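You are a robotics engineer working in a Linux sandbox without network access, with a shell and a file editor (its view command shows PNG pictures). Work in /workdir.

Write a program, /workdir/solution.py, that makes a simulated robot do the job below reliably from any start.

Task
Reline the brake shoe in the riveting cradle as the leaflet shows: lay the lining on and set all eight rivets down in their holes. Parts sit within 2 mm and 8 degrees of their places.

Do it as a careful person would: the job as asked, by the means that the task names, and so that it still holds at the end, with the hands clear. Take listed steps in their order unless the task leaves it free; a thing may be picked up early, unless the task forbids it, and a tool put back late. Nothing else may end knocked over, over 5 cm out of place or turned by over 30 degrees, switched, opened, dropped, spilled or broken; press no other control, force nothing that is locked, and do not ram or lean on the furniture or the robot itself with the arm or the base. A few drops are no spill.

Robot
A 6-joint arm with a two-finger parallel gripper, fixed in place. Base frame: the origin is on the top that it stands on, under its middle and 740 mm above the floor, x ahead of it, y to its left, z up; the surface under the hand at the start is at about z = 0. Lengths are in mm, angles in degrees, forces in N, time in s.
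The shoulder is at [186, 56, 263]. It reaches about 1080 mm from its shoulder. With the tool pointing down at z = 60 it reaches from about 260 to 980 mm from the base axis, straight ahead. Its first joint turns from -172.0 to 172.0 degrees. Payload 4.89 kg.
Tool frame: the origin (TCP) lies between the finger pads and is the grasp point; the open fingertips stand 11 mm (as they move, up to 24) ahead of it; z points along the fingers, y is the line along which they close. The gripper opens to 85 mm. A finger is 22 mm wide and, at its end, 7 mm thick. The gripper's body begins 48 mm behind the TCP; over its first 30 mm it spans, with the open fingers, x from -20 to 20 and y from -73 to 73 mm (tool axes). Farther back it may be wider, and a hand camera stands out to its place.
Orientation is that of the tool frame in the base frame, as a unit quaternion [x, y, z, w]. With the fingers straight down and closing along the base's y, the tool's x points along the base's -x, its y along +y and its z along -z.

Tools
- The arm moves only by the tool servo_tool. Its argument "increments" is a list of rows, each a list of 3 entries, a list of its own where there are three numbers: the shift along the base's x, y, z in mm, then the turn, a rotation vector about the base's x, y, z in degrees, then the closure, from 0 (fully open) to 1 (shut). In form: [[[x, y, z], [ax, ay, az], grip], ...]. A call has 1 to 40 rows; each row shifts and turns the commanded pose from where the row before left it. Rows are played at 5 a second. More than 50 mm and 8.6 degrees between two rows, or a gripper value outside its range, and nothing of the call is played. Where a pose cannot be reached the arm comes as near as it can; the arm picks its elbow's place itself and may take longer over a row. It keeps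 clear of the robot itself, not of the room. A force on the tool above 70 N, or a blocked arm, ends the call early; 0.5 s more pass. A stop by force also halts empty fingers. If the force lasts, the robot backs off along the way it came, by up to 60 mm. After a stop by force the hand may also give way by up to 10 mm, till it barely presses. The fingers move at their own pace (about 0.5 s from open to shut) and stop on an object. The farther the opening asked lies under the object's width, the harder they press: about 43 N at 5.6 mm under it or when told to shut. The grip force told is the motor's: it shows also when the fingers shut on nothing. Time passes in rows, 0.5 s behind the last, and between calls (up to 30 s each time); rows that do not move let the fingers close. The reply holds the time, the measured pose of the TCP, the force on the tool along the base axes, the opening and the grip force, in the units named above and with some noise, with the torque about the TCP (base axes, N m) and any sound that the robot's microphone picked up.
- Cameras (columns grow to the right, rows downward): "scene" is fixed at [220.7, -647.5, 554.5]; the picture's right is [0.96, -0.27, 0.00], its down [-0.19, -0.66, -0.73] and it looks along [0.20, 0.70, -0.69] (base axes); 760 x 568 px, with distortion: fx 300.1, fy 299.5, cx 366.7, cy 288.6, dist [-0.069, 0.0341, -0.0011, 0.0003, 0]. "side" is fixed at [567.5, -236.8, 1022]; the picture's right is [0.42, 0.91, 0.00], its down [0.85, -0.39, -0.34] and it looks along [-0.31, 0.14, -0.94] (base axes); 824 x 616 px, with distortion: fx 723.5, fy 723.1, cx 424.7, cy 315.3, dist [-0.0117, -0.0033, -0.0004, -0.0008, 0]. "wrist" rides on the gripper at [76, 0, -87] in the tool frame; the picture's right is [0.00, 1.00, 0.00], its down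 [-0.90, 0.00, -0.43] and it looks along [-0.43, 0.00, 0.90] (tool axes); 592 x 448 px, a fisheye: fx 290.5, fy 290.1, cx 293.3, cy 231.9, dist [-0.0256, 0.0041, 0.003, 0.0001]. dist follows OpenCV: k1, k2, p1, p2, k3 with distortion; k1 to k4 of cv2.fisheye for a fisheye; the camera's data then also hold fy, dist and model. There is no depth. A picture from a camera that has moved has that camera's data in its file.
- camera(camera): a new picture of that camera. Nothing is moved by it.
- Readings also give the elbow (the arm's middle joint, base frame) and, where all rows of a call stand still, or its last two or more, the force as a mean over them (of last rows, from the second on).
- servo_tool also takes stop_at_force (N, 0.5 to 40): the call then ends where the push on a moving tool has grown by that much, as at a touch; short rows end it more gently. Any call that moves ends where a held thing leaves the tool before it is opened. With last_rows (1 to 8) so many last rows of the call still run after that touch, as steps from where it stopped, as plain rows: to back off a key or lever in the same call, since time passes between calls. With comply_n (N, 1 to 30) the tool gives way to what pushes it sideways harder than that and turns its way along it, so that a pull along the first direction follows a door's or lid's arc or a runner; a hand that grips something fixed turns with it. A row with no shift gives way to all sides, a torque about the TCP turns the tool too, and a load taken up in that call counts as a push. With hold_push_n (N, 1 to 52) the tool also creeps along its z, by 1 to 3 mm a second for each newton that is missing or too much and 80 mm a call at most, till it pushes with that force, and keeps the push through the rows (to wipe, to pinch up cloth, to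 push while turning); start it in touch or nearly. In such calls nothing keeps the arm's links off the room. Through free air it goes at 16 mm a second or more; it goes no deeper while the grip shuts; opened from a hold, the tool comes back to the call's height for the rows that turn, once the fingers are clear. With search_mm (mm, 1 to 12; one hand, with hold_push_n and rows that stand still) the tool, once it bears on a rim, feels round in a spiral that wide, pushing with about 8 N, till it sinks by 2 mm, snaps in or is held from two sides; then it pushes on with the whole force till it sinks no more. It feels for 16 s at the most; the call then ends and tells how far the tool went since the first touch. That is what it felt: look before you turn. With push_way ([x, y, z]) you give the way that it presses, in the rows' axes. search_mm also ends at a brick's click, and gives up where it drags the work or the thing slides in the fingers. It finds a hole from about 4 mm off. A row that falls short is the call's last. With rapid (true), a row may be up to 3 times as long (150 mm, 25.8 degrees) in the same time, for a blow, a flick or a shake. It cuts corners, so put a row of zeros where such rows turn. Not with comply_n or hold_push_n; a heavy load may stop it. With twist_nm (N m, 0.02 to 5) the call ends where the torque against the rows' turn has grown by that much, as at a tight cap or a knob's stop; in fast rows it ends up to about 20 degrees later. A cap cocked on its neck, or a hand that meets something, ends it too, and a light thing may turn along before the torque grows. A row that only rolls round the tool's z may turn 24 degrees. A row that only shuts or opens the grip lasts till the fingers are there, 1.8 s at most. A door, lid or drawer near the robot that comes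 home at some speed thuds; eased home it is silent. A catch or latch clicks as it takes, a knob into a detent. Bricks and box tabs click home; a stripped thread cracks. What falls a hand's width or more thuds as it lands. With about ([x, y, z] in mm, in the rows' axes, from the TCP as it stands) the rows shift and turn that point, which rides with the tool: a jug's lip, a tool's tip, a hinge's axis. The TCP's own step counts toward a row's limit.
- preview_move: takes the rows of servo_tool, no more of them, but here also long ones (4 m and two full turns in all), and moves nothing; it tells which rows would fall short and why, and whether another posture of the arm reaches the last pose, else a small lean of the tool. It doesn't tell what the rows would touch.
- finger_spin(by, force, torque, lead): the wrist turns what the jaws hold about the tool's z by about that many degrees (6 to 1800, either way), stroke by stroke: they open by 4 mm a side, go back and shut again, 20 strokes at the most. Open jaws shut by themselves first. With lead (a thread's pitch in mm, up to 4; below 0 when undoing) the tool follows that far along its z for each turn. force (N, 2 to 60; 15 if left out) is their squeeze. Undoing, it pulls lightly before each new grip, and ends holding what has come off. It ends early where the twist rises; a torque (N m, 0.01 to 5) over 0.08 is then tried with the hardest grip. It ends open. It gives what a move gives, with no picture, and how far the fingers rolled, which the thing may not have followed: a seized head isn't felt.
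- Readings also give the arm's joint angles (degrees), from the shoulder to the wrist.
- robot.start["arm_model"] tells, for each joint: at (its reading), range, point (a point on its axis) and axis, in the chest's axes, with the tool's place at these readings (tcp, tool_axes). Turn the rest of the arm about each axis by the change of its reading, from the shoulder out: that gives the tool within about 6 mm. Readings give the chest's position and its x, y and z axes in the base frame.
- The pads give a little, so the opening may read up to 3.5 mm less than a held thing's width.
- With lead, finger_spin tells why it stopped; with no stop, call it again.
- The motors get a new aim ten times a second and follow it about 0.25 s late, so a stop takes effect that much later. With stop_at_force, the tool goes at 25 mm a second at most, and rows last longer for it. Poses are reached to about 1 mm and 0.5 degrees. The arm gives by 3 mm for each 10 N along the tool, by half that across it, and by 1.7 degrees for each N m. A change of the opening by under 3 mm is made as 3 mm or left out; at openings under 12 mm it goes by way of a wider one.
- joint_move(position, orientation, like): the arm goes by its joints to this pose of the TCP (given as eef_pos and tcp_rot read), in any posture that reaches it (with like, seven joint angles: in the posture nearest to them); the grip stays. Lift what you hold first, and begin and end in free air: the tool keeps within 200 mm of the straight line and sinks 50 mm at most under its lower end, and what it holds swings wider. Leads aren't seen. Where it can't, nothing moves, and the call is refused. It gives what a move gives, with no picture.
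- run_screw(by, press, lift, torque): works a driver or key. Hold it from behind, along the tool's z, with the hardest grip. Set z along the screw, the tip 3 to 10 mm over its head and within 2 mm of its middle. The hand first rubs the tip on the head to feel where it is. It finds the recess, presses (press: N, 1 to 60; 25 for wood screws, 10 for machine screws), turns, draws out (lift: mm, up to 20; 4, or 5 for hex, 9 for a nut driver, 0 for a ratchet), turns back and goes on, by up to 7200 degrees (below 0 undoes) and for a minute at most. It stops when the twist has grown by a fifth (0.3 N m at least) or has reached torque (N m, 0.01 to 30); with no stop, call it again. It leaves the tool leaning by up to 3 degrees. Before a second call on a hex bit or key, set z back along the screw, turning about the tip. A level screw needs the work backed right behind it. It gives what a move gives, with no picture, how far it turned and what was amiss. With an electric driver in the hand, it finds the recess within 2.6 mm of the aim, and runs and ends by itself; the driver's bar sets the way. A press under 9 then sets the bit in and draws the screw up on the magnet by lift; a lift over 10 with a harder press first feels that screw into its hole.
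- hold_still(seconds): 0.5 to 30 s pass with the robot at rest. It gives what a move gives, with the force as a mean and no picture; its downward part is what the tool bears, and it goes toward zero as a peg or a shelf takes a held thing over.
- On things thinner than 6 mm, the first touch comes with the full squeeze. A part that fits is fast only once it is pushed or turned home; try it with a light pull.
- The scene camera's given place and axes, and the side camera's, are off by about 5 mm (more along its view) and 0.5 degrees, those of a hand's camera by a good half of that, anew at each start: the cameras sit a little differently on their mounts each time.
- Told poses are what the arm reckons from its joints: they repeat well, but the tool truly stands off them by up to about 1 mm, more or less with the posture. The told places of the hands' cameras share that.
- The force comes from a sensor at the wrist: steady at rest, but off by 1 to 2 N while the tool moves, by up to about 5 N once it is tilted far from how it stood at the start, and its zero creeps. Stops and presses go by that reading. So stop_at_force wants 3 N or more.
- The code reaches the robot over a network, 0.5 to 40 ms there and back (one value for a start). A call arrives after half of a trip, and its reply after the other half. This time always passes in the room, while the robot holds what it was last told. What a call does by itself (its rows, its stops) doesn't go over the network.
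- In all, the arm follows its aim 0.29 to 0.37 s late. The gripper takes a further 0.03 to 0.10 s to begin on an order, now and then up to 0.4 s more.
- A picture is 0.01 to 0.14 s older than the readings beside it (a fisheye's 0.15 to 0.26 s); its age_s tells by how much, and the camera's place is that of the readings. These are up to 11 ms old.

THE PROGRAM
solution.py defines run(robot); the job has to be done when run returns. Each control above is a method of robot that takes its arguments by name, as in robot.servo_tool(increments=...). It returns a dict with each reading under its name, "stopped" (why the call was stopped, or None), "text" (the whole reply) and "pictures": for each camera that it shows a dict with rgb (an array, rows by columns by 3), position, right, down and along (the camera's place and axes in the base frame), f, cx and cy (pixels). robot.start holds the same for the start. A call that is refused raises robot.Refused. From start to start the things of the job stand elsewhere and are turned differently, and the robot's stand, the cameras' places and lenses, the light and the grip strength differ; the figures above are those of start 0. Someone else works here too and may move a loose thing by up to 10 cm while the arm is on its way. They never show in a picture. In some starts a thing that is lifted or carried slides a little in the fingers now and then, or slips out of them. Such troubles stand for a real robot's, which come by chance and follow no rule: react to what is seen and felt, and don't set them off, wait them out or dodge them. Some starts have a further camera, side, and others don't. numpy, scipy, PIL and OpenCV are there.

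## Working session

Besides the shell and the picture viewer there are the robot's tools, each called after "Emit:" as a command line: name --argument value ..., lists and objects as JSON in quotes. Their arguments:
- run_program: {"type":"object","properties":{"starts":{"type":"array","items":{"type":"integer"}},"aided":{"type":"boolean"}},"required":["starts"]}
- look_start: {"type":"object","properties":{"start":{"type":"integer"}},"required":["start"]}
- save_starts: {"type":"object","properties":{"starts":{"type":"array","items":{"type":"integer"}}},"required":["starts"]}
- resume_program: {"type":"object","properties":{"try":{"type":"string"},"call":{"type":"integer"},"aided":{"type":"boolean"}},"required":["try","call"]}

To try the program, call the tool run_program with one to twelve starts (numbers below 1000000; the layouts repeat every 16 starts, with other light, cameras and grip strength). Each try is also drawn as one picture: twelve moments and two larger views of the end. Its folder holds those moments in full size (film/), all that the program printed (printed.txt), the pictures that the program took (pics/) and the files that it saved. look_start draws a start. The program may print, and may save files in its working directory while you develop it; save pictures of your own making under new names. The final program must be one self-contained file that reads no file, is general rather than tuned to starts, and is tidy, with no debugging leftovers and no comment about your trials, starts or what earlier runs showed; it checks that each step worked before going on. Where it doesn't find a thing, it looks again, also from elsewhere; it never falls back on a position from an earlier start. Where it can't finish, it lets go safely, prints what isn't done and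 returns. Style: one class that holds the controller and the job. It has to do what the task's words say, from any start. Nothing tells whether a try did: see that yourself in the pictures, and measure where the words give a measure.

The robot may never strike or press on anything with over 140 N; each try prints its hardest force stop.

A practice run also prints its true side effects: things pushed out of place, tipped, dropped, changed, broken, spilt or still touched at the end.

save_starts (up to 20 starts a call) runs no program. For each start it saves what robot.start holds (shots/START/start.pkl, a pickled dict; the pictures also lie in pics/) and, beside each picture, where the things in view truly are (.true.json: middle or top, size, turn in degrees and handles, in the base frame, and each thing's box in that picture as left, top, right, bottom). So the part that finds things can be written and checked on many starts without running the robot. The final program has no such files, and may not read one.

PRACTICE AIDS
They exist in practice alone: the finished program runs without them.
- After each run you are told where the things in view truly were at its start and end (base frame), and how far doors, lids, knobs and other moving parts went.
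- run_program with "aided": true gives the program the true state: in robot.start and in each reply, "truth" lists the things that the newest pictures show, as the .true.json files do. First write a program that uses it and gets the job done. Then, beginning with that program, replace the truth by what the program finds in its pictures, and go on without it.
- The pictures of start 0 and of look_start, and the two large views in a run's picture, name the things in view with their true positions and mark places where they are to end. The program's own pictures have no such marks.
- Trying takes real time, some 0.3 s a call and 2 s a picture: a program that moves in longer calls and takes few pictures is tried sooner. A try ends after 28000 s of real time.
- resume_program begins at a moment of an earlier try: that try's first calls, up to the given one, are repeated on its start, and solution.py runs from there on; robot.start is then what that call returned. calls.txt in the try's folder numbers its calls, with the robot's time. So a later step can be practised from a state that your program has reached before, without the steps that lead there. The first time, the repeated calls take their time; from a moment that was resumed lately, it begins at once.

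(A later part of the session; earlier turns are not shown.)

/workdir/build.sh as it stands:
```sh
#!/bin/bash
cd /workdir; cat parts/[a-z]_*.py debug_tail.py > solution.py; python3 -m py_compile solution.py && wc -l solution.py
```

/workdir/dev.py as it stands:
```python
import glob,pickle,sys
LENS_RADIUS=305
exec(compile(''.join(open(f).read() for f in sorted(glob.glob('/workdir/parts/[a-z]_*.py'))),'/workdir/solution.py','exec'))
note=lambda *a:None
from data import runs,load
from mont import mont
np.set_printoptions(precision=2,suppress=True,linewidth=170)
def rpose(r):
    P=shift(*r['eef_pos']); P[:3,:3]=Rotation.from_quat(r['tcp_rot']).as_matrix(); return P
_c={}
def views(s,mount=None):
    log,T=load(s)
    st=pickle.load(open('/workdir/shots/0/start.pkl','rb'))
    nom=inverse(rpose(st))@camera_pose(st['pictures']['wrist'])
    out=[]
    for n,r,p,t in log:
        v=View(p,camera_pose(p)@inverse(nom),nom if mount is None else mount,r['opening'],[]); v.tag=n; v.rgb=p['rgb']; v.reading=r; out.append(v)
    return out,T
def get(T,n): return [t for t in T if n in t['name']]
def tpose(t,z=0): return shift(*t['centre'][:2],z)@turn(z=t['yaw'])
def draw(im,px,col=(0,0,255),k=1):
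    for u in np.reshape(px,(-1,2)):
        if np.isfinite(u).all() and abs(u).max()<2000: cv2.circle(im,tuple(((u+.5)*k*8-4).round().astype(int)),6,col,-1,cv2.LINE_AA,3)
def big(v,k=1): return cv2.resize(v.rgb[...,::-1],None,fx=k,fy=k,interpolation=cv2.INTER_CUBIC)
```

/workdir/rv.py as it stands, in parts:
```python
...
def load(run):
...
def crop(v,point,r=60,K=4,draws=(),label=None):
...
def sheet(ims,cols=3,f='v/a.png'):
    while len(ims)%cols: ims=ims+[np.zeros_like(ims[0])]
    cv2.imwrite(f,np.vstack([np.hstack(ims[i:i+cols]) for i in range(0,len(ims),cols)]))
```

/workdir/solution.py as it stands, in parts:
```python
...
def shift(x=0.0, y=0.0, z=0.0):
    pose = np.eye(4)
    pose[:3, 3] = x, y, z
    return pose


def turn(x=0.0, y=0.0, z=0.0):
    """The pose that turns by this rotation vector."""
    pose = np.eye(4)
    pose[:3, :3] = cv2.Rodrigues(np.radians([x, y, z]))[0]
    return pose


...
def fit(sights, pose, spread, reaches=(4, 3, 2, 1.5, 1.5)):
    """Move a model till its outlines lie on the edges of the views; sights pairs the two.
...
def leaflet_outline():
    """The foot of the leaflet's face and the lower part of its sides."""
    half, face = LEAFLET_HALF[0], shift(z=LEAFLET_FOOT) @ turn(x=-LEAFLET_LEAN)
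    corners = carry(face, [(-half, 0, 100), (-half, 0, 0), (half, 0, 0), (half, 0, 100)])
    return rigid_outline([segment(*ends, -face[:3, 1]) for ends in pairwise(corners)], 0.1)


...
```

```bash
cd /workdir && cat > t30.py <<'E'
from rv import *
V,m=load('047_start108')
L=m['leaflet']
for P in (L@turn(z=180), shift(3000,0,0)@L, shift(-3000,0,0)@L):
    print(fit([(V[i],leaflet_outline()) for i in (0,5,17)],P,(4,4,0,0,0,2),(8,6,4,3,2))[1])
print(fit([],L,(4,4,0,0,0,2))[1])
E
python3 t30.py; cat exp/e8.py; ./build.sh; echo "SEED=77" >> solution.py; cat exp/e8.py >> solution.py
```

```text
0.7596611976623535
0.0
0.0
0.0

# rivets dropped on their way
_play3=Reliner.play; _ST={'n':0,'held':None,'rng':None}
def _play4(self,poses,*a,**k):
    if _ST['rng'] is None: _ST['rng']=np.random.default_rng(int(abs(self.robot.start['eef_pos'][0]*SEED+self.robot.start['pictures']['wrist']['f']*1000))); _ST['which']=set(_ST['rng'].choice(10,4,replace=False))
    if self.held and self.held.is_rivet() and self.held is not _ST['held'] and len(poses)>4 and np.linalg.norm(poses[-1][:2,3]-self.aim[:2,3])>50:
        _ST['held']=self.held; _ST['n']+=1
        if _ST['n']-1 in _ST['which']:
            P=list(poses); n=int(_ST['rng'].uniform(0,1)*len(P))
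            while n>35: _play3(self,P[:30],rest=0); P=P[30:]; n-=30
            P=(P+[P[-1]]*3)[:n+3]; rows=self.rows(P)
            for r in rows[n:]: r[2]=0.65
            self.reading=self.robot.servo_tool(increments=rows); self.aim=self.pose()
            note('DROP',carry(inverse(self.cradle),P[n+1][:3,3])+(0,0,98))
            held=self.held; self.held=None; _play3(self,[self.aim],rest=3); self.held=held
            return _play3(self,[self.aim],rest=1)
    return _play3(self,poses,*a,**k)
Reliner.play=_play4
_sn=Reliner.search_near
def _sn2(self,p):
    _sn(self,p); T=_VIEWS[-1][4] or []
    for t in T:
        if t['name'].endswith('rivet') and t['tilt']>35 or t['name'].endswith('rivet') and t['centre'][2]>30 and t['centre'][2] not in (92,76,77): note('TRUE',carry(inverse(self.cradle),t['centre'])+(0,0,98),t['tilt'],'found',min([np.linalg.norm(carry(r.pose,(0,0,-10.5))-t['centre']) for r in self.rivets]+[99]))
Reliner.search_near=_sn2
1997 solution.py
```

Emit:
run_program --starts '[0,3,5,8,9,11,12,15]' --aided true

```text
start 0: the program ran to its end; ended at 644 s after 417 calls; force stops 0; side effects: none; picture: runs/048_start0/film.png
truly, at the start (base frame, mm): new brake lining middle [286.0, 213.0, 32.0], turned -98.0 degrees; brass rivet middle [225.0, -30.0, 10.0], turned -107.0 degrees; brass rivet middle [396.0, -188.0, 10.0], turned 53.0 degrees; brass rivet middle [281.0, -229.0, 22.0], turned -98.0 degrees; brass rivet middle [348.0, -305.0, 22.0], turned -90.0 degrees; brass rivet middle [167.0, -301.0, 10.0], turned -59.0 degrees; brass rivet middle [348.0, -351.0, 22.0], turned -90.0 degrees; brass rivet middle [252.0, -377.0, 22.0], turned -80.0 degrees; brass rivet middle [427.0, -420.0, 22.0], turned 135.0 degrees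; rivet board middle [343.0, -328.0, 10.0], turned -90.0 degrees
truly, at the end (base frame, mm): new brake lining middle [310.0, -75.0, 89.0], turned -90.0 degrees; brass rivet middle [294.0, -1.0, 76.0], turned -78.0 degrees; brass rivet middle [294.0, -49.0, 92.0], turned 55.0 degrees; brass rivet middle [326.0, -49.0, 92.0], turned -99.0 degrees; brass rivet middle [294.0, -100.0, 92.0], turned -77.0 degrees; brass rivet middle [325.0, -100.0, 92.0], turned -56.0 degrees; brass rivet middle [326.0, -1.0, 76.0], turned -121.0 degrees; brass rivet middle [326.0, -149.0, 76.0], turned 106.0 degrees; brass rivet middle [294.0, -149.0, 76.0], turned 139.0 degrees; riveting cradle middle [310.0, -75.0, 49.0], turned -90.0 degrees; rivet board middle [343.0, -328.0, 10.0], turned -90.0 degrees; relining leaflet middle [571.0, -56.0, 133.0], turned -92.0 degrees; lining board middle [306.0, 210.0, 6.0], turned -98.0 degrees

start 3: the program ran to its end; ended at 824 s after 485 calls; force stops 0; side effects: none; picture: runs/048_start3/film.png
truly, at the start (base frame, mm): new brake lining middle [293.0, 307.0, 32.0], turned -98.0 degrees; brass rivet middle [256.0, -127.0, 6.0], turned 170.0 degrees; brass rivet middle [392.0, 155.0, 10.0], turned -168.0 degrees; brass rivet middle [224.0, -53.0, 10.0], turned 32.0 degrees; brass rivet middle [332.0, -217.0, 22.0], turned -90.0 degrees; brass rivet middle [168.0, -317.0, 10.0], turned 104.0 degrees; brass rivet middle [332.0, -263.0, 22.0], turned -90.0 degrees; brass rivet middle [252.0, -345.0, 10.0], turned -135.0 degrees; brass rivet middle [409.0, -174.0, 22.0], turned 101.0 degrees; relining leaflet middle [552.0, 62.0, 133.0], turned -89.0 degrees; riveting cradle middle [310.0, 25.0, 49.0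], turned -90.0 degrees; rivet board middle [327.0, -240.0, 10.0], turned -90.0 degrees
truly, at the end (base frame, mm): new brake lining middle [309.0, 25.0, 89.0], turned -90.0 degrees; brass rivet middle [325.0, 99.0, 76.0], turned 170.0 degrees; brass rivet middle [294.0, 99.0, 76.0], turned -127.0 degrees; brass rivet middle [325.0, -49.0, 77.0], turned 78.0 degrees; brass rivet middle [294.0, 0.0, 92.0], turned -56.0 degrees; brass rivet middle [294.0, -49.0, 77.0], turned 31.0 degrees; brass rivet middle [325.0, 0.0, 92.0], turned -89.0 degrees; brass rivet middle [294.0, 51.0, 92.0], turned -130.0 degrees; brass rivet middle [325.0, 51.0, 92.0], turned 147.0 degrees; riveting cradle middle [310.0, 25.0, 49.0], turned -90.0 degrees; relining leaflet middle [553.0, 62.0, 133.0], turned -89.0 degrees; rivet board middle [327.0, -240.0, 10.0], turned -90.0 degrees; lining board middle [312.0, 304.0, 6.0], turned -98.0 degrees

start 5: the program ran to its end; ended at 2067 s after 983 calls; force stops 0; side effects: none; picture: runs/048_start5/film.png
truly, at the start (base frame, mm): new brake lining middle [294.0, 209.0, 32.0], turned -91.0 degrees; brass rivet middle [212.0, -205.0, 10.0], turned -178.0 degrees; brass rivet middle [403.0, -9.0, 10.0], turned 104.0 degrees; brass rivet middle [238.0, -446.0, 6.0], turned 68.0 degrees; brass rivet middle [320.0, -312.0, 22.0], turned -90.0 degrees; brass rivet middle [286.0, -293.0, 22.0], turned 132.0 degrees; brass rivet middle [320.0, -358.0, 22.0], turned -90.0 degrees; brass rivet middle [179.0, -419.0, 10.0], turned 23.0 degrees; brass rivet middle [347.0, -442.0, 10.0], turned 125.0 degrees; rivet board middle [315.0, -335.0, 10.0], turned -90.0 degrees
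truly, at the end (base frame, mm): new brake lining middle [311.0, -74.0, 89.0], turned -90.0 degrees; brass rivet middle [326.0, -149.0, 77.0], turned -77.0 degrees; brass rivet middle [295.0, -49.0, 92.0], turned 96.0 degrees; brass rivet middle [295.0, -149.0, 77.0], turned 31.0 degrees; brass rivet middle [326.0, -1.0, 76.0], turned -127.0 degrees; brass rivet middle [295.0, -1.0, 76.0], turned 79.0 degrees; brass rivet middle [326.0, -100.0, 92.0], turned 10.0 degrees; brass rivet middle [295.0, -100.0, 92.0], turned 27.0 degrees; brass rivet middle [326.0, -49.0, 92.0], turned 1.0 degrees; riveting cradle middle [310.0, -75.0, 49.0], turned -90.0 degrees; rivet board middle [315.0, -335.0, 10.0], turned -90.0 degrees; relining leaflet middle [575.0, -107.0, 133.0], turned -91.0 degrees; lining board middle [314.0, 209.0, 6.0], turned -91.0 degrees

start 8: the program ran to its end; ended at 843 s after 441 calls; force stops 0; side effects: none; picture: runs/048_start8/film.png
truly, at the start (base frame, mm): new brake lining middle [300.0, 189.0, 32.0], turned -95.0 degrees; brass rivet middle [202.0, -404.0, 6.0], turned -90.0 degrees; brass rivet middle [341.0, -240.0, 22.0], turned 78.0 degrees; brass rivet middle [239.0, -457.0, 10.0], turned -71.0 degrees; brass rivet middle [320.0, -312.0, 22.0], turned -90.0 degrees; brass rivet middle [192.0, -454.0, 10.0], turned -143.0 degrees; brass rivet middle [320.0, -358.0, 22.0], turned -90.0 degrees; brass rivet middle [299.0, -466.0, 10.0], turned 95.0 degrees; brass rivet middle [391.0, -229.0, 10.0], turned 128.0 degrees; rivet board middle [315.0, -335.0, 10.0], turned -90.0 degrees; riveting cradle middle [310.0, -75.0, 49.0], turned -90.0 degrees
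truly, at the end (base frame, mm): new brake lining middle [310.0, -75.0, 89.0], turned -90.0 degrees; brass rivet middle [294.0, -1.0, 76.0], turned -169.0 degrees; brass rivet middle [326.0, -49.0, 92.0], turned 124.0 degrees; brass rivet middle [294.0, -149.0, 76.0], turned -79.0 degrees; brass rivet middle [325.0, -149.0, 76.0], turned -7.0 degrees; brass rivet middle [326.0, -100.0, 92.0], turned -119.0 degrees; brass rivet middle [325.0, -1.0, 76.0], turned -163.0 degrees; brass rivet middle [294.0, -49.0, 92.0], turned 125.0 degrees; brass rivet middle [294.0, -100.0, 92.0], turned 116.0 degrees; riveting cradle middle [310.0, -75.0, 49.0], turned -90.0 degrees; relining leaflet middle [563.0, -41.0, 133.0], turned -93.0 degrees; rivet board middle [315.0, -335.0, 10.0], turned -90.0 degrees; lining board middle [320.0, 187.0, 6.0], turned -95.0 degrees

start 9: the program ran to its end; ended at 554 s after 359 calls; force stops 0; side effects: none; picture: runs/048_start9/film.png
truly, at the start (base frame, mm): new brake lining middle [291.0, 202.0, 32.0], turned -90.0 degrees; brass rivet middle [205.0, -390.0, 6.0], turned 109.0 degrees; brass rivet middle [379.0, -256.0, 22.0], turned 47.0 degrees; brass rivet middle [296.0, -412.0, 22.0], turned 161.0 degrees; brass rivet middle [314.0, -319.0, 22.0], turned -81.0 degrees; brass rivet middle [215.0, -199.0, 10.0], turned 29.0 degrees; brass rivet middle [321.0, -364.0, 22.0], turned -81.0 degrees; brass rivet middle [211.0, -89.0, 10.0], turned -59.0 degrees; brass rivet middle [402.0, -333.0, 22.0], turned -132.0 degrees; rivet board middle [312.0, -342.0, 10.0], turned -81.0 degrees
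truly, at the end (base frame, mm): new brake lining middle [310.0, -75.0, 89.0], turned -90.0 degrees; brass rivet middle [294.0, -149.0, 76.0], turned -149.0 degrees; brass rivet middle [294.0, -49.0, 92.0], turned -15.0 degrees; brass rivet middle [294.0, -1.0, 76.0], turned -149.0 degrees; brass rivet middle [326.0, -149.0, 76.0], turned -53.0 degrees; brass rivet middle [294.0, -101.0, 92.0], turned 53.0 degrees; brass rivet middle [325.0, -1.0, 76.0], turned -79.0 degrees; brass rivet middle [325.0, -49.0, 92.0], turned -4.0 degrees; brass rivet middle [325.0, -101.0, 92.0], turned -56.0 degrees; riveting cradle middle [310.0, -75.0, 49.0], turned -90.0 degrees; relining leaflet middle [556.0, -38.0, 133.0], turned -93.0 degrees; rivet board middle [312.0, -342.0, 10.0], turned -81.0 degrees; lining board middle [311.0, 202.0, 6.0], turned -90.0 degrees

start 11: the program ran to its end; ended at 1734 s after 991 calls; force stops 1, the hardest at 70 N; side effects: none; picture: runs/048_start11/film.png
truly, at the start (base frame, mm): new brake lining middle [53.0, 356.0, 32.0], turned -45.0 degrees; brass rivet middle [195.0, 109.0, 10.0], turned 122.0 degrees; brass rivet middle [576.0, -66.0, 10.0], turned 143.0 degrees; brass rivet middle [532.0, -102.0, 22.0], turned -16.0 degrees; brass rivet middle [474.0, 14.0, 22.0], turned -41.0 degrees; brass rivet middle [433.0, -72.0, 22.0], turned -133.0 degrees; brass rivet middle [508.0, -16.0, 22.0], turned -41.0 degrees; brass rivet middle [460.0, -124.0, 10.0], turned -52.0 degrees; brass rivet middle [505.0, 111.0, 22.0], turned -52.0 degrees; rivet board middle [488.0, -4.0, 10.0], turned -41.0 degrees
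truly, at the end (base frame, mm): new brake lining middle [273.0, 166.0, 89.0], turned -45.0 degrees; brass rivet middle [266.0, 195.0, 92.0], turned -169.0 degrees; brass rivet middle [111.0, 288.0, 18.0], turned -119.0 degrees; brass rivet middle [243.0, 173.0, 92.0], turned 56.0 degrees; brass rivet middle [209.0, 207.0, 77.0], turned 99.0 degrees; brass rivet middle [302.0, 159.0, 92.0], turned -79.0 degrees; brass rivet middle [513.0, -49.0, 22.0], turned 34.0 degrees; brass rivet middle [233.0, 235.0, 93.0], turned 44.0 degrees; brass rivet middle [280.0, 137.0, 92.0], turned -79.0 degrees; riveting cradle middle [272.0, 166.0, 49.0], turned -45.0 degrees; relining leaflet middle [435.0, 384.0, 133.0], turned -45.0 degrees; rivet board middle [488.0, -4.0, 10.0], turned -41.0 degrees; lining board middle [67.0, 371.0, 6.0], turned -45.0 degrees
Stopped: the arm finds no free way.
Not done: 3 of the eight rivets are not set.

start 12: the program ran to its end; ended at 869 s after 566 calls; force stops 0; side effects: none; picture: runs/048_start12/film.png
truly, at the start (base frame, mm): new brake lining middle [295.0, 185.0, 32.0], turned -90.0 degrees; brass rivet middle [179.0, -344.0, 10.0], turned 88.0 degrees; brass rivet middle [391.0, -350.0, 22.0], turned 92.0 degrees; brass rivet middle [198.0, -278.0, 10.0], turned -95.0 degrees; brass rivet middle [353.0, -326.0, 22.0], turned -89.0 degrees; brass rivet middle [197.0, -477.0, 10.0], turned -113.0 degrees; brass rivet middle [354.0, -372.0, 22.0], turned -89.0 degrees; brass rivet middle [265.0, -277.0, 22.0], turned -92.0 degrees; brass rivet middle [429.0, -300.0, 22.0], turned -13.0 degrees; rivet board middle [348.0, -350.0, 10.0], turned -89.0 degrees
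truly, at the end (base frame, mm): new brake lining middle [310.0, -74.0, 89.0], turned -90.0 degrees; brass rivet middle [326.0, -1.0, 76.0], turned -10.0 degrees; brass rivet middle [326.0, -100.0, 92.0], turned 146.0 degrees; brass rivet middle [326.0, -49.0, 92.0], turned -34.0 degrees; brass rivet middle [294.0, -100.0, 92.0], turned -101.0 degrees; brass rivet middle [294.0, -49.0, 92.0], turned -33.0 degrees; brass rivet middle [326.0, -148.0, 77.0], turned -78.0 degrees; brass rivet middle [294.0, -1.0, 76.0], turned -149.0 degrees; brass rivet middle [294.0, -148.0, 77.0], turned -5.0 degrees; riveting cradle middle [310.0, -75.0, 49.0], turned -90.0 degrees; relining leaflet middle [582.0, -84.0, 133.0], turned -90.0 degrees; rivet board middle [348.0, -350.0, 10.0], turned -89.0 degrees; lining board middle [315.0, 185.0, 6.0], turned -90.0 degrees

start 15: the program ran to its end; ended at 1485 s after 672 calls; force stops 0; side effects: none; picture: runs/048_start15/film.png
truly, at the start (base frame, mm): new brake lining middle [291.0, 215.0, 32.0], turned -94.0 degrees; brass rivet middle [219.0, -109.0, 10.0], turned 0.0 degrees; brass rivet middle [416.0, -166.0, 10.0], turned -67.0 degrees; brass rivet middle [221.0, -339.0, 22.0], turned 175.0 degrees; brass rivet middle [320.0, -312.0, 22.0], turned -90.0 degrees; brass rivet middle [220.0, -425.0, 22.0], turned 171.0 degrees; brass rivet middle [320.0, -358.0, 22.0], turned -90.0 degrees; brass rivet middle [217.0, -462.0, 10.0], turned 46.0 degrees; brass rivet middle [356.0, -224.0, 10.0], turned 10.0 degrees; relining leaflet middle [548.0, -82.0, 133.0], turned -89.0 degrees; lining board middle [311.0, 213.0, 6.0], turned -94.0 degrees
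truly, at the end (base frame, mm): new brake lining middle [310.0, -75.0, 89.0], turned -90.0 degrees; brass rivet middle [326.0, -1.0, 76.0], turned -102.0 degrees; brass rivet middle [326.0, -49.0, 92.0], turned -69.0 degrees; brass rivet middle [294.0, -100.0, 92.0], turned -124.0 degrees; brass rivet middle [294.0, -149.0, 77.0], turned 78.0 degrees; brass rivet middle [294.0, -1.0, 76.0], turned 169.0 degrees; brass rivet middle [326.0, -100.0, 92.0], turned -58.0 degrees; brass rivet middle [294.0, -49.0, 92.0], turned 126.0 degrees; brass rivet middle [326.0, -149.0, 77.0], turned 170.0 degrees; riveting cradle middle [310.0, -75.0, 49.0], turned -90.0 degrees; relining leaflet middle [548.0, -82.0, 133.0], turned -89.0 degrees; rivet board middle [315.0, -338.0, 10.0], turned -90.0 degrees; lining board middle [311.0, 213.0, 6.0], turned -94.0 degrees
```

```bash
cd /workdir; python3 summ.py 48 2600 | grep -A0 "start11\|start5\|start15"
```

```text
start5  f L:7.3,0.1 off[-1.1 2.3 0.1 -0.3 -0.2 0.0] f f <c74#16 a part slipped out of the fingers> <c94#20 a part slipped out of the fingers> s0d16:-0.1 <c129#27 a part slipped out of the fingers> <c149#31 a part slipped out of the fingers> <c169#35 a part slipped out of the fingers> s1d16:1.0 s2d16:-0.1 f [#46 held 0.25 [-3.5 -0.1 -3.2][-4.6 -29.8 -0.9]] <c220#46 the rivet is not made out in the hand> [#47 held 0.34 [-6.5 0.1 -4.4][-0.0 -7.1 -0.0]] <c224#47 the arm finds no free way> [#48 held 0.69 [6.0 -0.0 4.7][0.0 6.9 -0.0]] ASIDE <c235#49 a rivet had to be put down again> s3d15:0.3 s4d15:-0.1 f f s5d15:-0.4 s6d16:3.1,3.6,0.0 f <c337#70 the part is not between the fingers> <c350#74 a rivet is not as it was seen> f f <c397#88 a rivet is not as it was seen> <c474#113 a rivet is not as it was seen> <c487#117 a rivet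 is not as it was seen> f f <c597#152 a rivet is not as it was seen> <c607#155 the arm finds no free way> <c616#158 the arm finds no free way> <c628#162 a rivet is not as it was seen> <c641#166 a rivet is not as it was seen> <c654#170 a rivet is not as it was seen> <c667#174 a rivet is not as it was seen> <c680#178 a rivet is not as it was seen> <c693#182 a rivet is not as it was seen> <c706#186 a rivet is not as it was seen> <c719#190 a rivet is not as it was seen> <c732#194 a rivet is not as it was seen> <c745#198 a rivet is not as it was seen> <c758#202 a rivet is not as it was seen> <c771#206 a rivet is not as it was seen> <c784#210 a rivet is not as it was seen> <c797#214 a rivet is not as it was seen> <c810#218 a rivet is not as it was seen> <c823#222 a rivet is not as it was seen> <c836#226 a rivet is not as it was seen> <c849#230 a rivet is not as it was seen> <c861#233 the arm fell short of its aim> f f f f <c921#250 a rivet is not as it was seen> [#255 held 0.24 [-0.2 0.1 -0.2][-5.0 -12.0 0.0]] ASIDE <c945#255 a rivet had to be put down again> s7d15:5.2,6.2,5.8,5.1,2.5 | 2067s cpu664
--
start11  f L:-0.1 off[-1.6 0.8 0.3 -0.1 0.2 -0.1] f f s0d16:0.2r s1d15:0.6 s2d16:0.3 <c121#25 a part slipped out of the fingers> f <c143#29 a part slipped out of the fingers> s3d16:0.4 <c178#36 a part slipped out of the fingers> <c196#40 a part slipped out of the fingers> s4d15:-0.7 <c234#48 a part slipped out of the fingers> ASIDE <c261#54 a rivet had to be put down again> [#59 held 0.65 [2.4 -0.0 1.0][-4.6 -18.9 -1.2]] s5d16:8.9,8.8,8.2,7.5,7.2,7.0,7.5 <c301#61 a rivet does not go into its hole> s5d16:13.7,13.6,12.8,11.9,10.7,0.5 f PRESS5.6 PRESS5.0 PRESS4.4 <c347#69 a rivet is not down in its hole> fr <c379#79 a rivet is not as it was seen> <c393#83 the fingers met something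 on the way to a > <c406#87 a rivet is not as it was seen>r s5d16: <c426#92 the arm fell short of its aim> <c427#92 the arm fell short of its aim> s5d15:9.4,3.3,4.0,2.8,3.4,3.4,3.6 <c454#96 a rivet does not go into its hole> <c460#97 a part slipped out of the fingers> <c484#105 a rivet is not as it was seen> s5d15:13.3,15.2,15.5,16.4,16.2,16.1,15.5 <c518#110 a rivet does not go into its hole> [#114 held 0.56 [2.4 0.1 1.8][5.0 7.0 -0.3]] s5d13:15.0,15.7,16.1,16.6,16.4,15.9,15.4 <c549#115 a rivet does not go into its hole> ASIDE <c569#120 a rivet had to be put down again>rrrr <c603#130 the part is not between the fingers>r f <c620#134 the fingers met something on the way to a > f s5d15:-1.0 PRESS5.0 PRESS3.0 PRESS2.5 <c663#143 a rivet is not down in its hole> <c684#150 a rivet is not as it was seen>r <c698#154 the fingers met something on the way to a > <c713#158 the fingers met something on the way to a > [#163 held 0.17 [-0.1 -0.3 -0.1][10.0 0.2 -0.0]] ASIDE <c737#163 a rivet had to be put down again> s5d13:0.2 PRESS5.0 PRESS4.7 PRESS4.8 <c777#171 stopped in row 2: the force on the tool pa> <c801#178 the fingers met something on the way to a > ASIDE <c828#184 a rivet had to be put down again> <c844#188 a part slipped out of the fingers> s5d14: <c877#197 a part slipped out of the fingers> <c890#201 a rivet is not as it was seen> [#206 held 0.59 [-2.7 0.0 -1.8][-10.5 -1.2 2.6]] <c910#206 the arm finds no free way> <c911#206 the arm finds no free way> <c913#206 a part slipped out of the fingers> [#211 held 0.19 [-1.9 -0.1 -1.2][4.7 -7.1 -0.0]] ASIDE <c936#211 a rivet had to be put down again> s5d14:9.2,9.9,10.2,10.1,10.3,11.1,10.6 <c973#217 a rivet does not go into its hole> [#221 held 0.44 [2.1 0.1 1.4][-0.1 12.3 -0.4]] <c986#221 the arm finds no free way> <c988#221 a part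 slipped out of the fingers> | 1734s cpu370
--
start15  f L:5.6,0.3 off[-1.7 0.3 0.5 -0.5 -0.0 0.3] f f s0d16:-0.1 <c91#19 a part slipped out of the fingers> s1d16:0.2 <c126#26 a part slipped out of the fingers> <c146#30 a part slipped out of the fingers> s2d16:-0.6 s3d16:-0.2 <c190#40 the fingers met something on the way to a > f <c211#44 a part slipped out of the fingers> <c223#48 a rivet is not as it was seen> s4d16:7.0,6.2,5.4,5.3,0.3 [#59 held 0.14 [-0.8 -0.0 -0.4][0.0 -7.5 0.0]] ASIDE <c278#59 a rivet had to be put down again> f s5d15:4.8,0.5 <c313#66 the fingers met something on the way to a > f <c331#70 the fingers met something on the way to a > <c346#74 the fingers met something on the way to a > <c362#78 the fingers met something on the way to a > f <c378#82 a rivet is not as it was seen> <c393#86 the fingers met something on the way to a > f <c410#90 the fingers met something on the way to a > <c421#93 a rivet lies where the fingers cannot take> f <c428#94 the fingers met something on the way to a > f <c446#98 the fingers met something on the way to a > f <c465#102 the fingers met something on the way to a > <c481#106 the fingers met something on the way to a > <c496#110 the fingers met something on the way to a > f <c513#114 the fingers met something on the way to a > <c530#118 the fingers met something on the way to a > <c546#122 the fingers met something on the way to a > f <c565#126 a part slipped out of the fingers> ASIDE <c601#135 a rivet had to be put down again> s6d15:0.6 [#143 held 0.45 [2.1 -0.0 1.6][-2.6 -12.7 2.3]] ASIDE <c642#144 a rivet had to be put down again> s7d15:-0.3 | 1484s cpu513
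```

```bash
cd /workdir && grep -n "" runs/048_start11/notes.txt | awk -F'[ c]+' '{print}' | sed -n '/c26[0-9] #54/,/c460/p' | grep -v "stopped: stopped in row [0-9]*: the force on the tool changed" | cut -d: -f2- | cut -c1-190 | head -90
```

```text
453s c261 #54 TROUBLE a rivet had to be put down again
461s c270 #57 rivets ((0.75 (52 358 20) 0.20))
461s c270 #57 TRUE [322.5 19.6 22.0] 180 found 1.19
461s c270 #57 TRUE [-301.1 -20.7 18.0] 77 found 1.19
471s c272 #57 pick [52.5 357.5 20.4] cost 26.89 lean 6.00 hold 83.50 [73.3 8.4 142.5 148.1 95.3 117.1] False 25.00
471s c273 #58 match 0.52 [0.3 -0.2 0.0]
479s c277 #58 load 0.31
488s c280 #59 held 0.65 [2.4 -0.0 1.0] [-4.6 -18.9 -1.2] cost 21.79 lean 65.04 [18.5 25.8 118.8 80.2 78.4 -153.7]
488s c280 #59    true slide [2.1 0.0 4.0] err [-0.7 -0.1 0.3]
491s c283 #60 held 0.65 [0.2 0.0 -0.2] [-0.4 -10.6 0.7] cost 8.08 lean 37.97 [6.6 -3.4 144.1 108.6 68.5 -142.2]
491s c283 #60    true slide [0.5 0.0 -0.4] err [-1.3 0.1 1.8]
492s c286 #61 held 0.58 [-0.4 0.1 -0.1] [-0.1 3.2 0.0] cost 5.60 lean 27.37 [12.3 -8.9 146.6 116.2 72.6 -134.6]
492s c286 #61    true slide [1.3 0.3 -2.3] err [-1.3 -0.2 1.7]
492s c286 #61 set 5 depth 16.25 lining [0.9 -0.2 -0.3]
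496s c288 #61 push 0 left 8.95
498s c290 #61 push 1 left 8.75
501s c292 #61 push 2 left 8.20
504s c294 #61 push 3 left 7.45
506s c296 #61 push 4 left 7.15
509s c298 #61 push 5 left 6.97
512s c300 #61 push 6 left 7.49
513s c301 #61 TROUBLE a rivet does not go into its hole
513s c301 #61 back off [4.8 22.7 31.4] [4.8 22.7 31.4]
525s c311 #64 leaflet 0.96
525s c311 #64 leaflet fit 0.94 ([6.1 4.1 0.0] [0.0 0.0 0.3])
525s c311 #64 board 0.96 [487.3 -6.5]
525s c311 #64 board 1.00 [63.3 369.5]
525s c311 #64 stock 0.92 1.99 0.07
530s c314 #65 held 0.56 [-1.0 -0.1 -0.8] [0.3 -5.6 -0.4] cost 12.62 lean 30.49 [10.4 -7.6 146.0 114.0 71.1 -137.2]
530s c314 #65    true slide [-0.0 0.4 -2.8] err [-1.6 -0.6 2.8]
530s c314 #65 set 5 depth 16.00 lining [1.2 -0.8 -0.1]
533s c316 #65 push 0 left 13.74
536s c318 #65 push 1 left 13.58
538s c320 #65 push 2 left 12.78
541s c322 #65 push 3 left 11.88
544s c324 #65 push 4 left 10.71
547s c326 #65 push 5 left 0.51
550s c329 #66 seat 5 None (0.90 0.00 0.44 0.00)
550s c329 #66 flip
569s c337 #67 press 5 left 5.64
574s c339 #67 press 5 left 5.04
579s c341 #67 press 5 left 4.40
587s c347 #69 TROUBLE a rivet is not down in its hole
587s c347 #69 flip
606s c358 #72 leaflet 0.98
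606s c358 #72 leaflet fit 0.99 ([1.7 8.0 0.0] [0.0 0.0 0.3])
606s c358 #72 board 0.96 [487.3 -6.5]
606s c358 #72 board 1.00 [63.3 369.5]
606s c358 #72 stock 0.84 1.57 0.19
619s c367 #75 rivets ((0.71 (227 236 92) 1.00))
619s c367 #75 TRUE [322.5 19.6 22.0] 180 found 1.19
619s c367 #75 TRUE [-77.7 22.0 93.0] 133 found 13.50
625s c373 #77 way refused True [42.3 -11.6 142.0 132.0 101.9 82.2] 4.70
632s c376 #78 rivets ((0.71 (227 235 91) 1.00))
632s c376 #78 TRUE [322.5 19.6 22.0] 180 found 1.19
632s c376 #78 TRUE [-77.7 22.0 93.0] 133 found 13.29
647s c378 #78 pick [227.1 234.8 91.3] cost 87.82 lean 24.00 hold 26.04 [52.0 -3.8 141.8 129.2 112.4 112.2] True 21.00
647s c379 #79 match 0.44 [0.3 -0.1 0.0]
647s c379 #79 TROUBLE a rivet is not as it was seen
659s c388 #82 rivets ((0.72 (227 236 89) 1.00))
659s c388 #82 TRUE [322.5 19.6 22.0] 180 found 1.19
659s c388 #82 TRUE [-77.7 22.0 93.0] 133 found 15.78
669s c390 #82 pick [226.7 235.6 89.2] cost 118.28 lean 36.00 hold 30.84 [59.3 6.4 134.4 119.3 119.6 128.5] True 21.00
669s c391 #83 match 0.38 [-0.4 -1.5 0.0]
673s c393 #83 TROUBLE the fingers met something on the way to a part
673s c393 #83 back off [2.7 27.0 29.4] [2.7 27.0 29.4]
687s c403 #86 rivets ((0.66 (226 239 93) 0.80))
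687s c403 #86 TRUE [322.5 19.6 22.0] 180 found 1.19
687s c403 #86 TRUE [-78.4 18.4 93.0] 128 found 10.78
703s c405 #86 pick [226.3 239.3 92.8] cost 44.41 lean 24.00 hold 29.13 [52.2 -3.3 140.1 125.5 111.3 28.8] True 21.00
703s c406 #87 match 0.32 [1.1 -0.6 0.0]
703s c406 #87 TROUBLE a rivet is not as it was seen
703s c406 #87 way refused True [17.4 -36.4 151.2 114.9 90.0 57.4] 3.24
716s c415 #90 rivets ()
716s c415 #90 TRUE [322.5 19.6 22.0] 180 found 1.19
716s c415 #90 TRUE [-78.4 18.4 93.0] 128 found 99
723s c417 #90 pick [574.6 -67.4 21.0] cost 9.78 lean 0.00 hold 0.00 [-22.4 23.4 120.2 143.6 90.0 157.6] False 25.00
723s c418 #91 match 0.92 [1.9 2.1 0.0]
730s c422 #91 load 0.63
737s c425 #92 held 0.61 [-0.6 -0.1 -0.4] [1.5 2.7 -0.0] cost 6.90 lean 27.19 [54.5 -0.7 147.4 141.8 116.8 70.7]
737s c425 #92    true slide [-1.1 -0.2 0.2] err [1.0 -0.2 -0.6]
737s c425 #92 set 5 depth 16.00 lining [-0.3 -0.7 -0.6]
739s c426 #92 TROUBLE the arm fell short of its aim
739s c426 #92 back off [1.5 31.4 28.0] [1.5 31.4 28.0]
740s c427 #92 TROUBLE the arm fell short of its aim
750s c436 #95 leaflet 1.00
750s c436 #95 leaflet fit 0.97 ([-1.6 7.9 0.0] [0.0 0.0 0.3])
750s c436 #95 board 0.96 [487.3 -6.5]
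750s c436 #95 board 1.00 [63.3 369.5]
750s c436 #95 stock 0.89 1.54 0.05
```

```bash
cd /workdir && cat > t31.py <<'E'
from rv import *
import sys
V,m=load(sys.argv[1]); p=np.array(eval(sys.argv[2]),float); r=int(sys.argv[4]) if len(sys.argv)>4 else 45
sheet([crop(V[i],p,r,4,label=i) for i in eval(sys.argv[3])],4)
E
python3 t31.py 048_start11 "(231,229,88)" "[59,60,61,65,66,67,68,69,73,74,75,79]"
```

```text
(no output)
```

View /workdir/v/a.png

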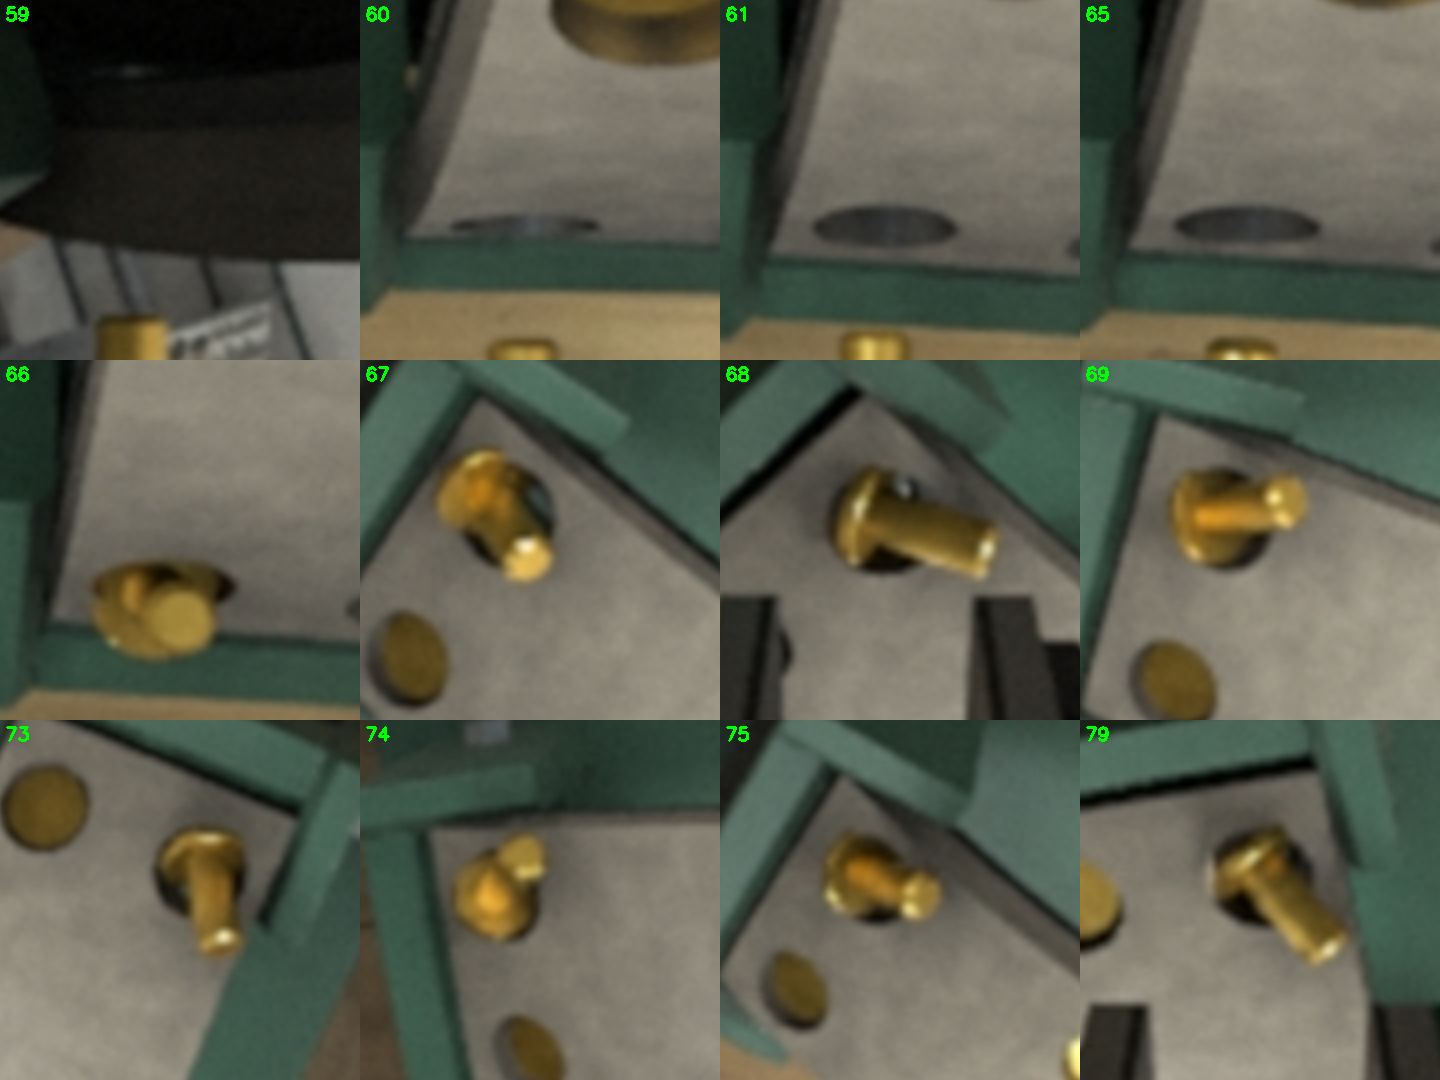

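```bash
cd /workdir && sed -n '/c597 #152/,/c680/p' runs/048_start5/notes.txt | cut -c1-170 | head -34; echo; sed -n '/c30[0-9] #6/,/c365/p' runs/048_start15/notes.txt | cut -c1-190 | head -40
```

```text
1035s c597 #152 match 0.34 [0.3 -0.4 0.0]
1035s c597 #152 TROUBLE a rivet is not as it was seen
1035s c597 #152 back off [1.7 19.6 26.8] [1.7 19.6 26.8]
1050s c607 #155 rivets ((0.49 (141 -113 1) 0.80))
1050s c607 #155 TRUE [37.9 -168.7 10.4] 180 found 18.16
1050s c607 #155 TROUBLE the arm finds no free way
1071s c616 #158 rivets ((0.49 (140 -113 1) 1.00))
1071s c616 #158 TRUE [37.9 -168.7 10.4] 180 found 19.12
1071s c616 #158 TROUBLE the arm finds no free way
1089s c625 #161 rivets ((0.46 (141 -113 0) -1.00))
1089s c625 #161 TRUE [37.9 -168.7 10.4] 180 found 0.79
1115s c627 #161 pick [140.6 -112.8 0.0] cost 37.21 lean 36.00 hold 144.00 [-50.6 35.6 129.7 -39.4 -117.0 135.4] True 18.00
1115s c628 #162 match 0.28 [-1.8 0.8 0.0]
1115s c628 #162 TROUBLE a rivet is not as it was seen
1115s c628 #162 back off [4.9 26.3 32.8] [4.9 26.3 32.8]
1131s c638 #165 rivets ((0.50 (141 -113 2) 0.80))
1131s c638 #165 TRUE [37.9 -168.7 10.4] 180 found 17.69
1142s c640 #165 pick [140.8 -112.9 1.7] cost 163.03 lean 36.00 hold 17.60 [-51.6 37.0 130.2 -37.4 -117.2 134.9] True 21.00
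1142s c641 #166 match 0.15 [-0.0 -0.3 0.0]
1142s c641 #166 TROUBLE a rivet is not as it was seen
1142s c641 #166 back off [2.9 17.3 25.4] [2.9 17.3 25.4]
1157s c651 #169 rivets ((0.43 (140 -113 0) -1.00))
1157s c651 #169 TRUE [37.9 -168.7 10.4] 180 found 0.50
1183s c653 #169 pick [140.0 -113.0 0.0] cost 45.70 lean 36.00 hold 144.00 [-50.7 35.6 129.8 -39.3 -117.1 135.3] True 18.00
1183s c654 #170 match 0.24 [-1.3 0.9 0.0]
1183s c654 #170 TROUBLE a rivet is not as it was seen
1183s c654 #170 back off [5.2 26.3 33.0] [5.2 26.3 33.0]
1198s c664 #173 rivets ((0.46 (140 -113 0) -1.00))
1198s c664 #173 TRUE [37.9 -168.7 10.4] 180 found 0.79
1225s c666 #173 pick [140.4 -112.6 0.0] cost 49.37 lean 36.00 hold 144.00 [-50.6 35.6 129.8 -39.4 -117.0 135.4] True 18.00
1225s c667 #174 match 0.24 [-1.6 -0.1 0.0]
1225s c667 #174 TROUBLE a rivet is not as it was seen
1225s c667 #174 back off [4.9 26.3 32.8] [4.9 26.3 32.8]
1240s c677 #177 rivets ((0.46 (140 -112 0) -1.00))

533s c301 #64 held 0.51 [0.1 0.0 0.1] [0.0 -0.6 0.1] cost 20.91 lean 50.30 [-58.0 -0.0 145.8 100.0 66.5 21.6]
533s c301 #64    true slide [-0.6 1.0 -1.0] err [0.7 -1.0 1.0]
533s c301 #64 set 5 depth 14.75 lining [-0.2 0.4 -0.2]
536s c303 #64 stopped: stopped in row 7: the force on the tool changed by as much as was aske | open 15.60 at (324.90 1.00 116.40)
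536s c303 #64 push 0 left 4.75
539s c305 #64 push 1 left 0.50
542s c308 #65 seat 5 seated (0.62 1.00 1.00 0.00)
572s c310 #65 pick [306.9 -207.7 8.4] cost 16.33 lean 0.00 hold 77.50 [-65.0 6.4 151.0 157.5 90.0 -158.4] True 21.00
572s c311 #66 match 0.60 [0.3 0.3 0.0]
575s c313 #66 stopped: stopped in row 5: the force on the tool changed by as much as was aske | open 20.70 at (307.40 -213.40 32.20)
575s c313 #66 TROUBLE the fingers met something on the way to a part
575s c313 #66 back off [-0.0 9.5 9.4] [-0.0 9.5 9.4]
577s c314 #66 back off [9.5 18.7 18.5] [9.5 19.0 18.9]
585s c321 #68 flip
598s c326 #69 rivets ((0.68 (308 -208 8) 0.20) (0.64 (339 -209 8) 0.20))
598s c326 #69 TRUE [144.3 -1.3 6.5] 77 found 1.41
598s c326 #69 TRUE [134.3 20.7 6.5] 77 found 1.03
623s c328 #69 pick [339.2 -208.9 8.4] cost 26.00 lean 12.00 hold 77.78 [-66.1 33.6 110.9 -46.5 -85.3 -157.2] True 30.00
623s c329 #70 match 0.44 [-0.7 -1.3 0.0]
626s c331 #70 stopped: stopped in row 5: the force on the tool changed by as much as was aske | open 29.90 at (328.20 -220.30 37.50)
626s c331 #70 TROUBLE the fingers met something on the way to a part
626s c331 #70 back off [2.7 28.1 21.8] [2.7 28.1 21.8]
636s c341 #73 rivets ((0.71 (305 -208 8) 0.20) (0.48 (339 -207 8) 0.20) (0.33 (467 -276 39) -0.70))
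636s c341 #73 TRUE [144.3 -2.3 6.5] 77 found 1.35
636s c341 #73 TRUE [134.3 20.7 6.5] 77 found 3.01
666s c343 #73 pick [305.2 -207.7 8.4] cost 22.07 lean 0.00 hold 77.50 [-65.3 24.7 121.4 -33.9 -90.0 21.4] True 21.00
666s c344 #74 match 0.56 [-0.0 -0.5 0.0]
670s c346 #74 stopped: stopped in row 5: the force on the tool changed by as much as was aske | open 20.40 at (305.60 -213.50 32.20)
670s c346 #74 TROUBLE the fingers met something on the way to a part
670s c346 #74 back off [0.1 10.3 10.3] [0.1 10.3 10.3]
672s c347 #74 back off [10.3 19.4 19.4] [10.3 19.4 19.4]
683s c357 #77 rivets ((0.76 (305 -209 8) 0.20) (0.64 (340 -209 5) 0.40))
683s c357 #77 TRUE [144.3 -2.3 6.5] 77 found 1.88
683s c357 #77 TRUE [134.3 20.7 6.5] 77 found 4.99
698s c359 #77 pick [340.3 -208.7 5.3] cost 111.26 lean 0.00 hold 66.10 [-61.3 27.6 117.8 -34.6 -90.0 32.4] True 30.00
698s c360 #78 match 0.46 [0.1 0.4 0.0]
701s c362 #78 stopped: stopped in row 4: the force on the tool changed by as much as was aske | open 31.30 at (331.30 -216.10 33.20)
701s c362 #78 TROUBLE the fingers met something on the way to a part
701s c362 #78 back off [0.3 13.7 13.8] [0.3 13.7 13.8]
703s c363 #78 back off [13.8 22.2 22.3] [13.8 22.2 22.3]
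```

```bash
cd /workdir && cat > t32.py <<'E'
from rv import *
V,m=load('048_start5'); ims=[crop(V[i],(141,-113,8),45,4,label=i) for i in (159,160,161,162)]
V,m=load('048_start15'); ims+=[crop(V[i],(320,-208,8),45,4,label=i) for i in (66,67,68,69,70,71,72,73)]
sheet(ims,4)
E
python3 t32.py
```

```text
(no output)
```

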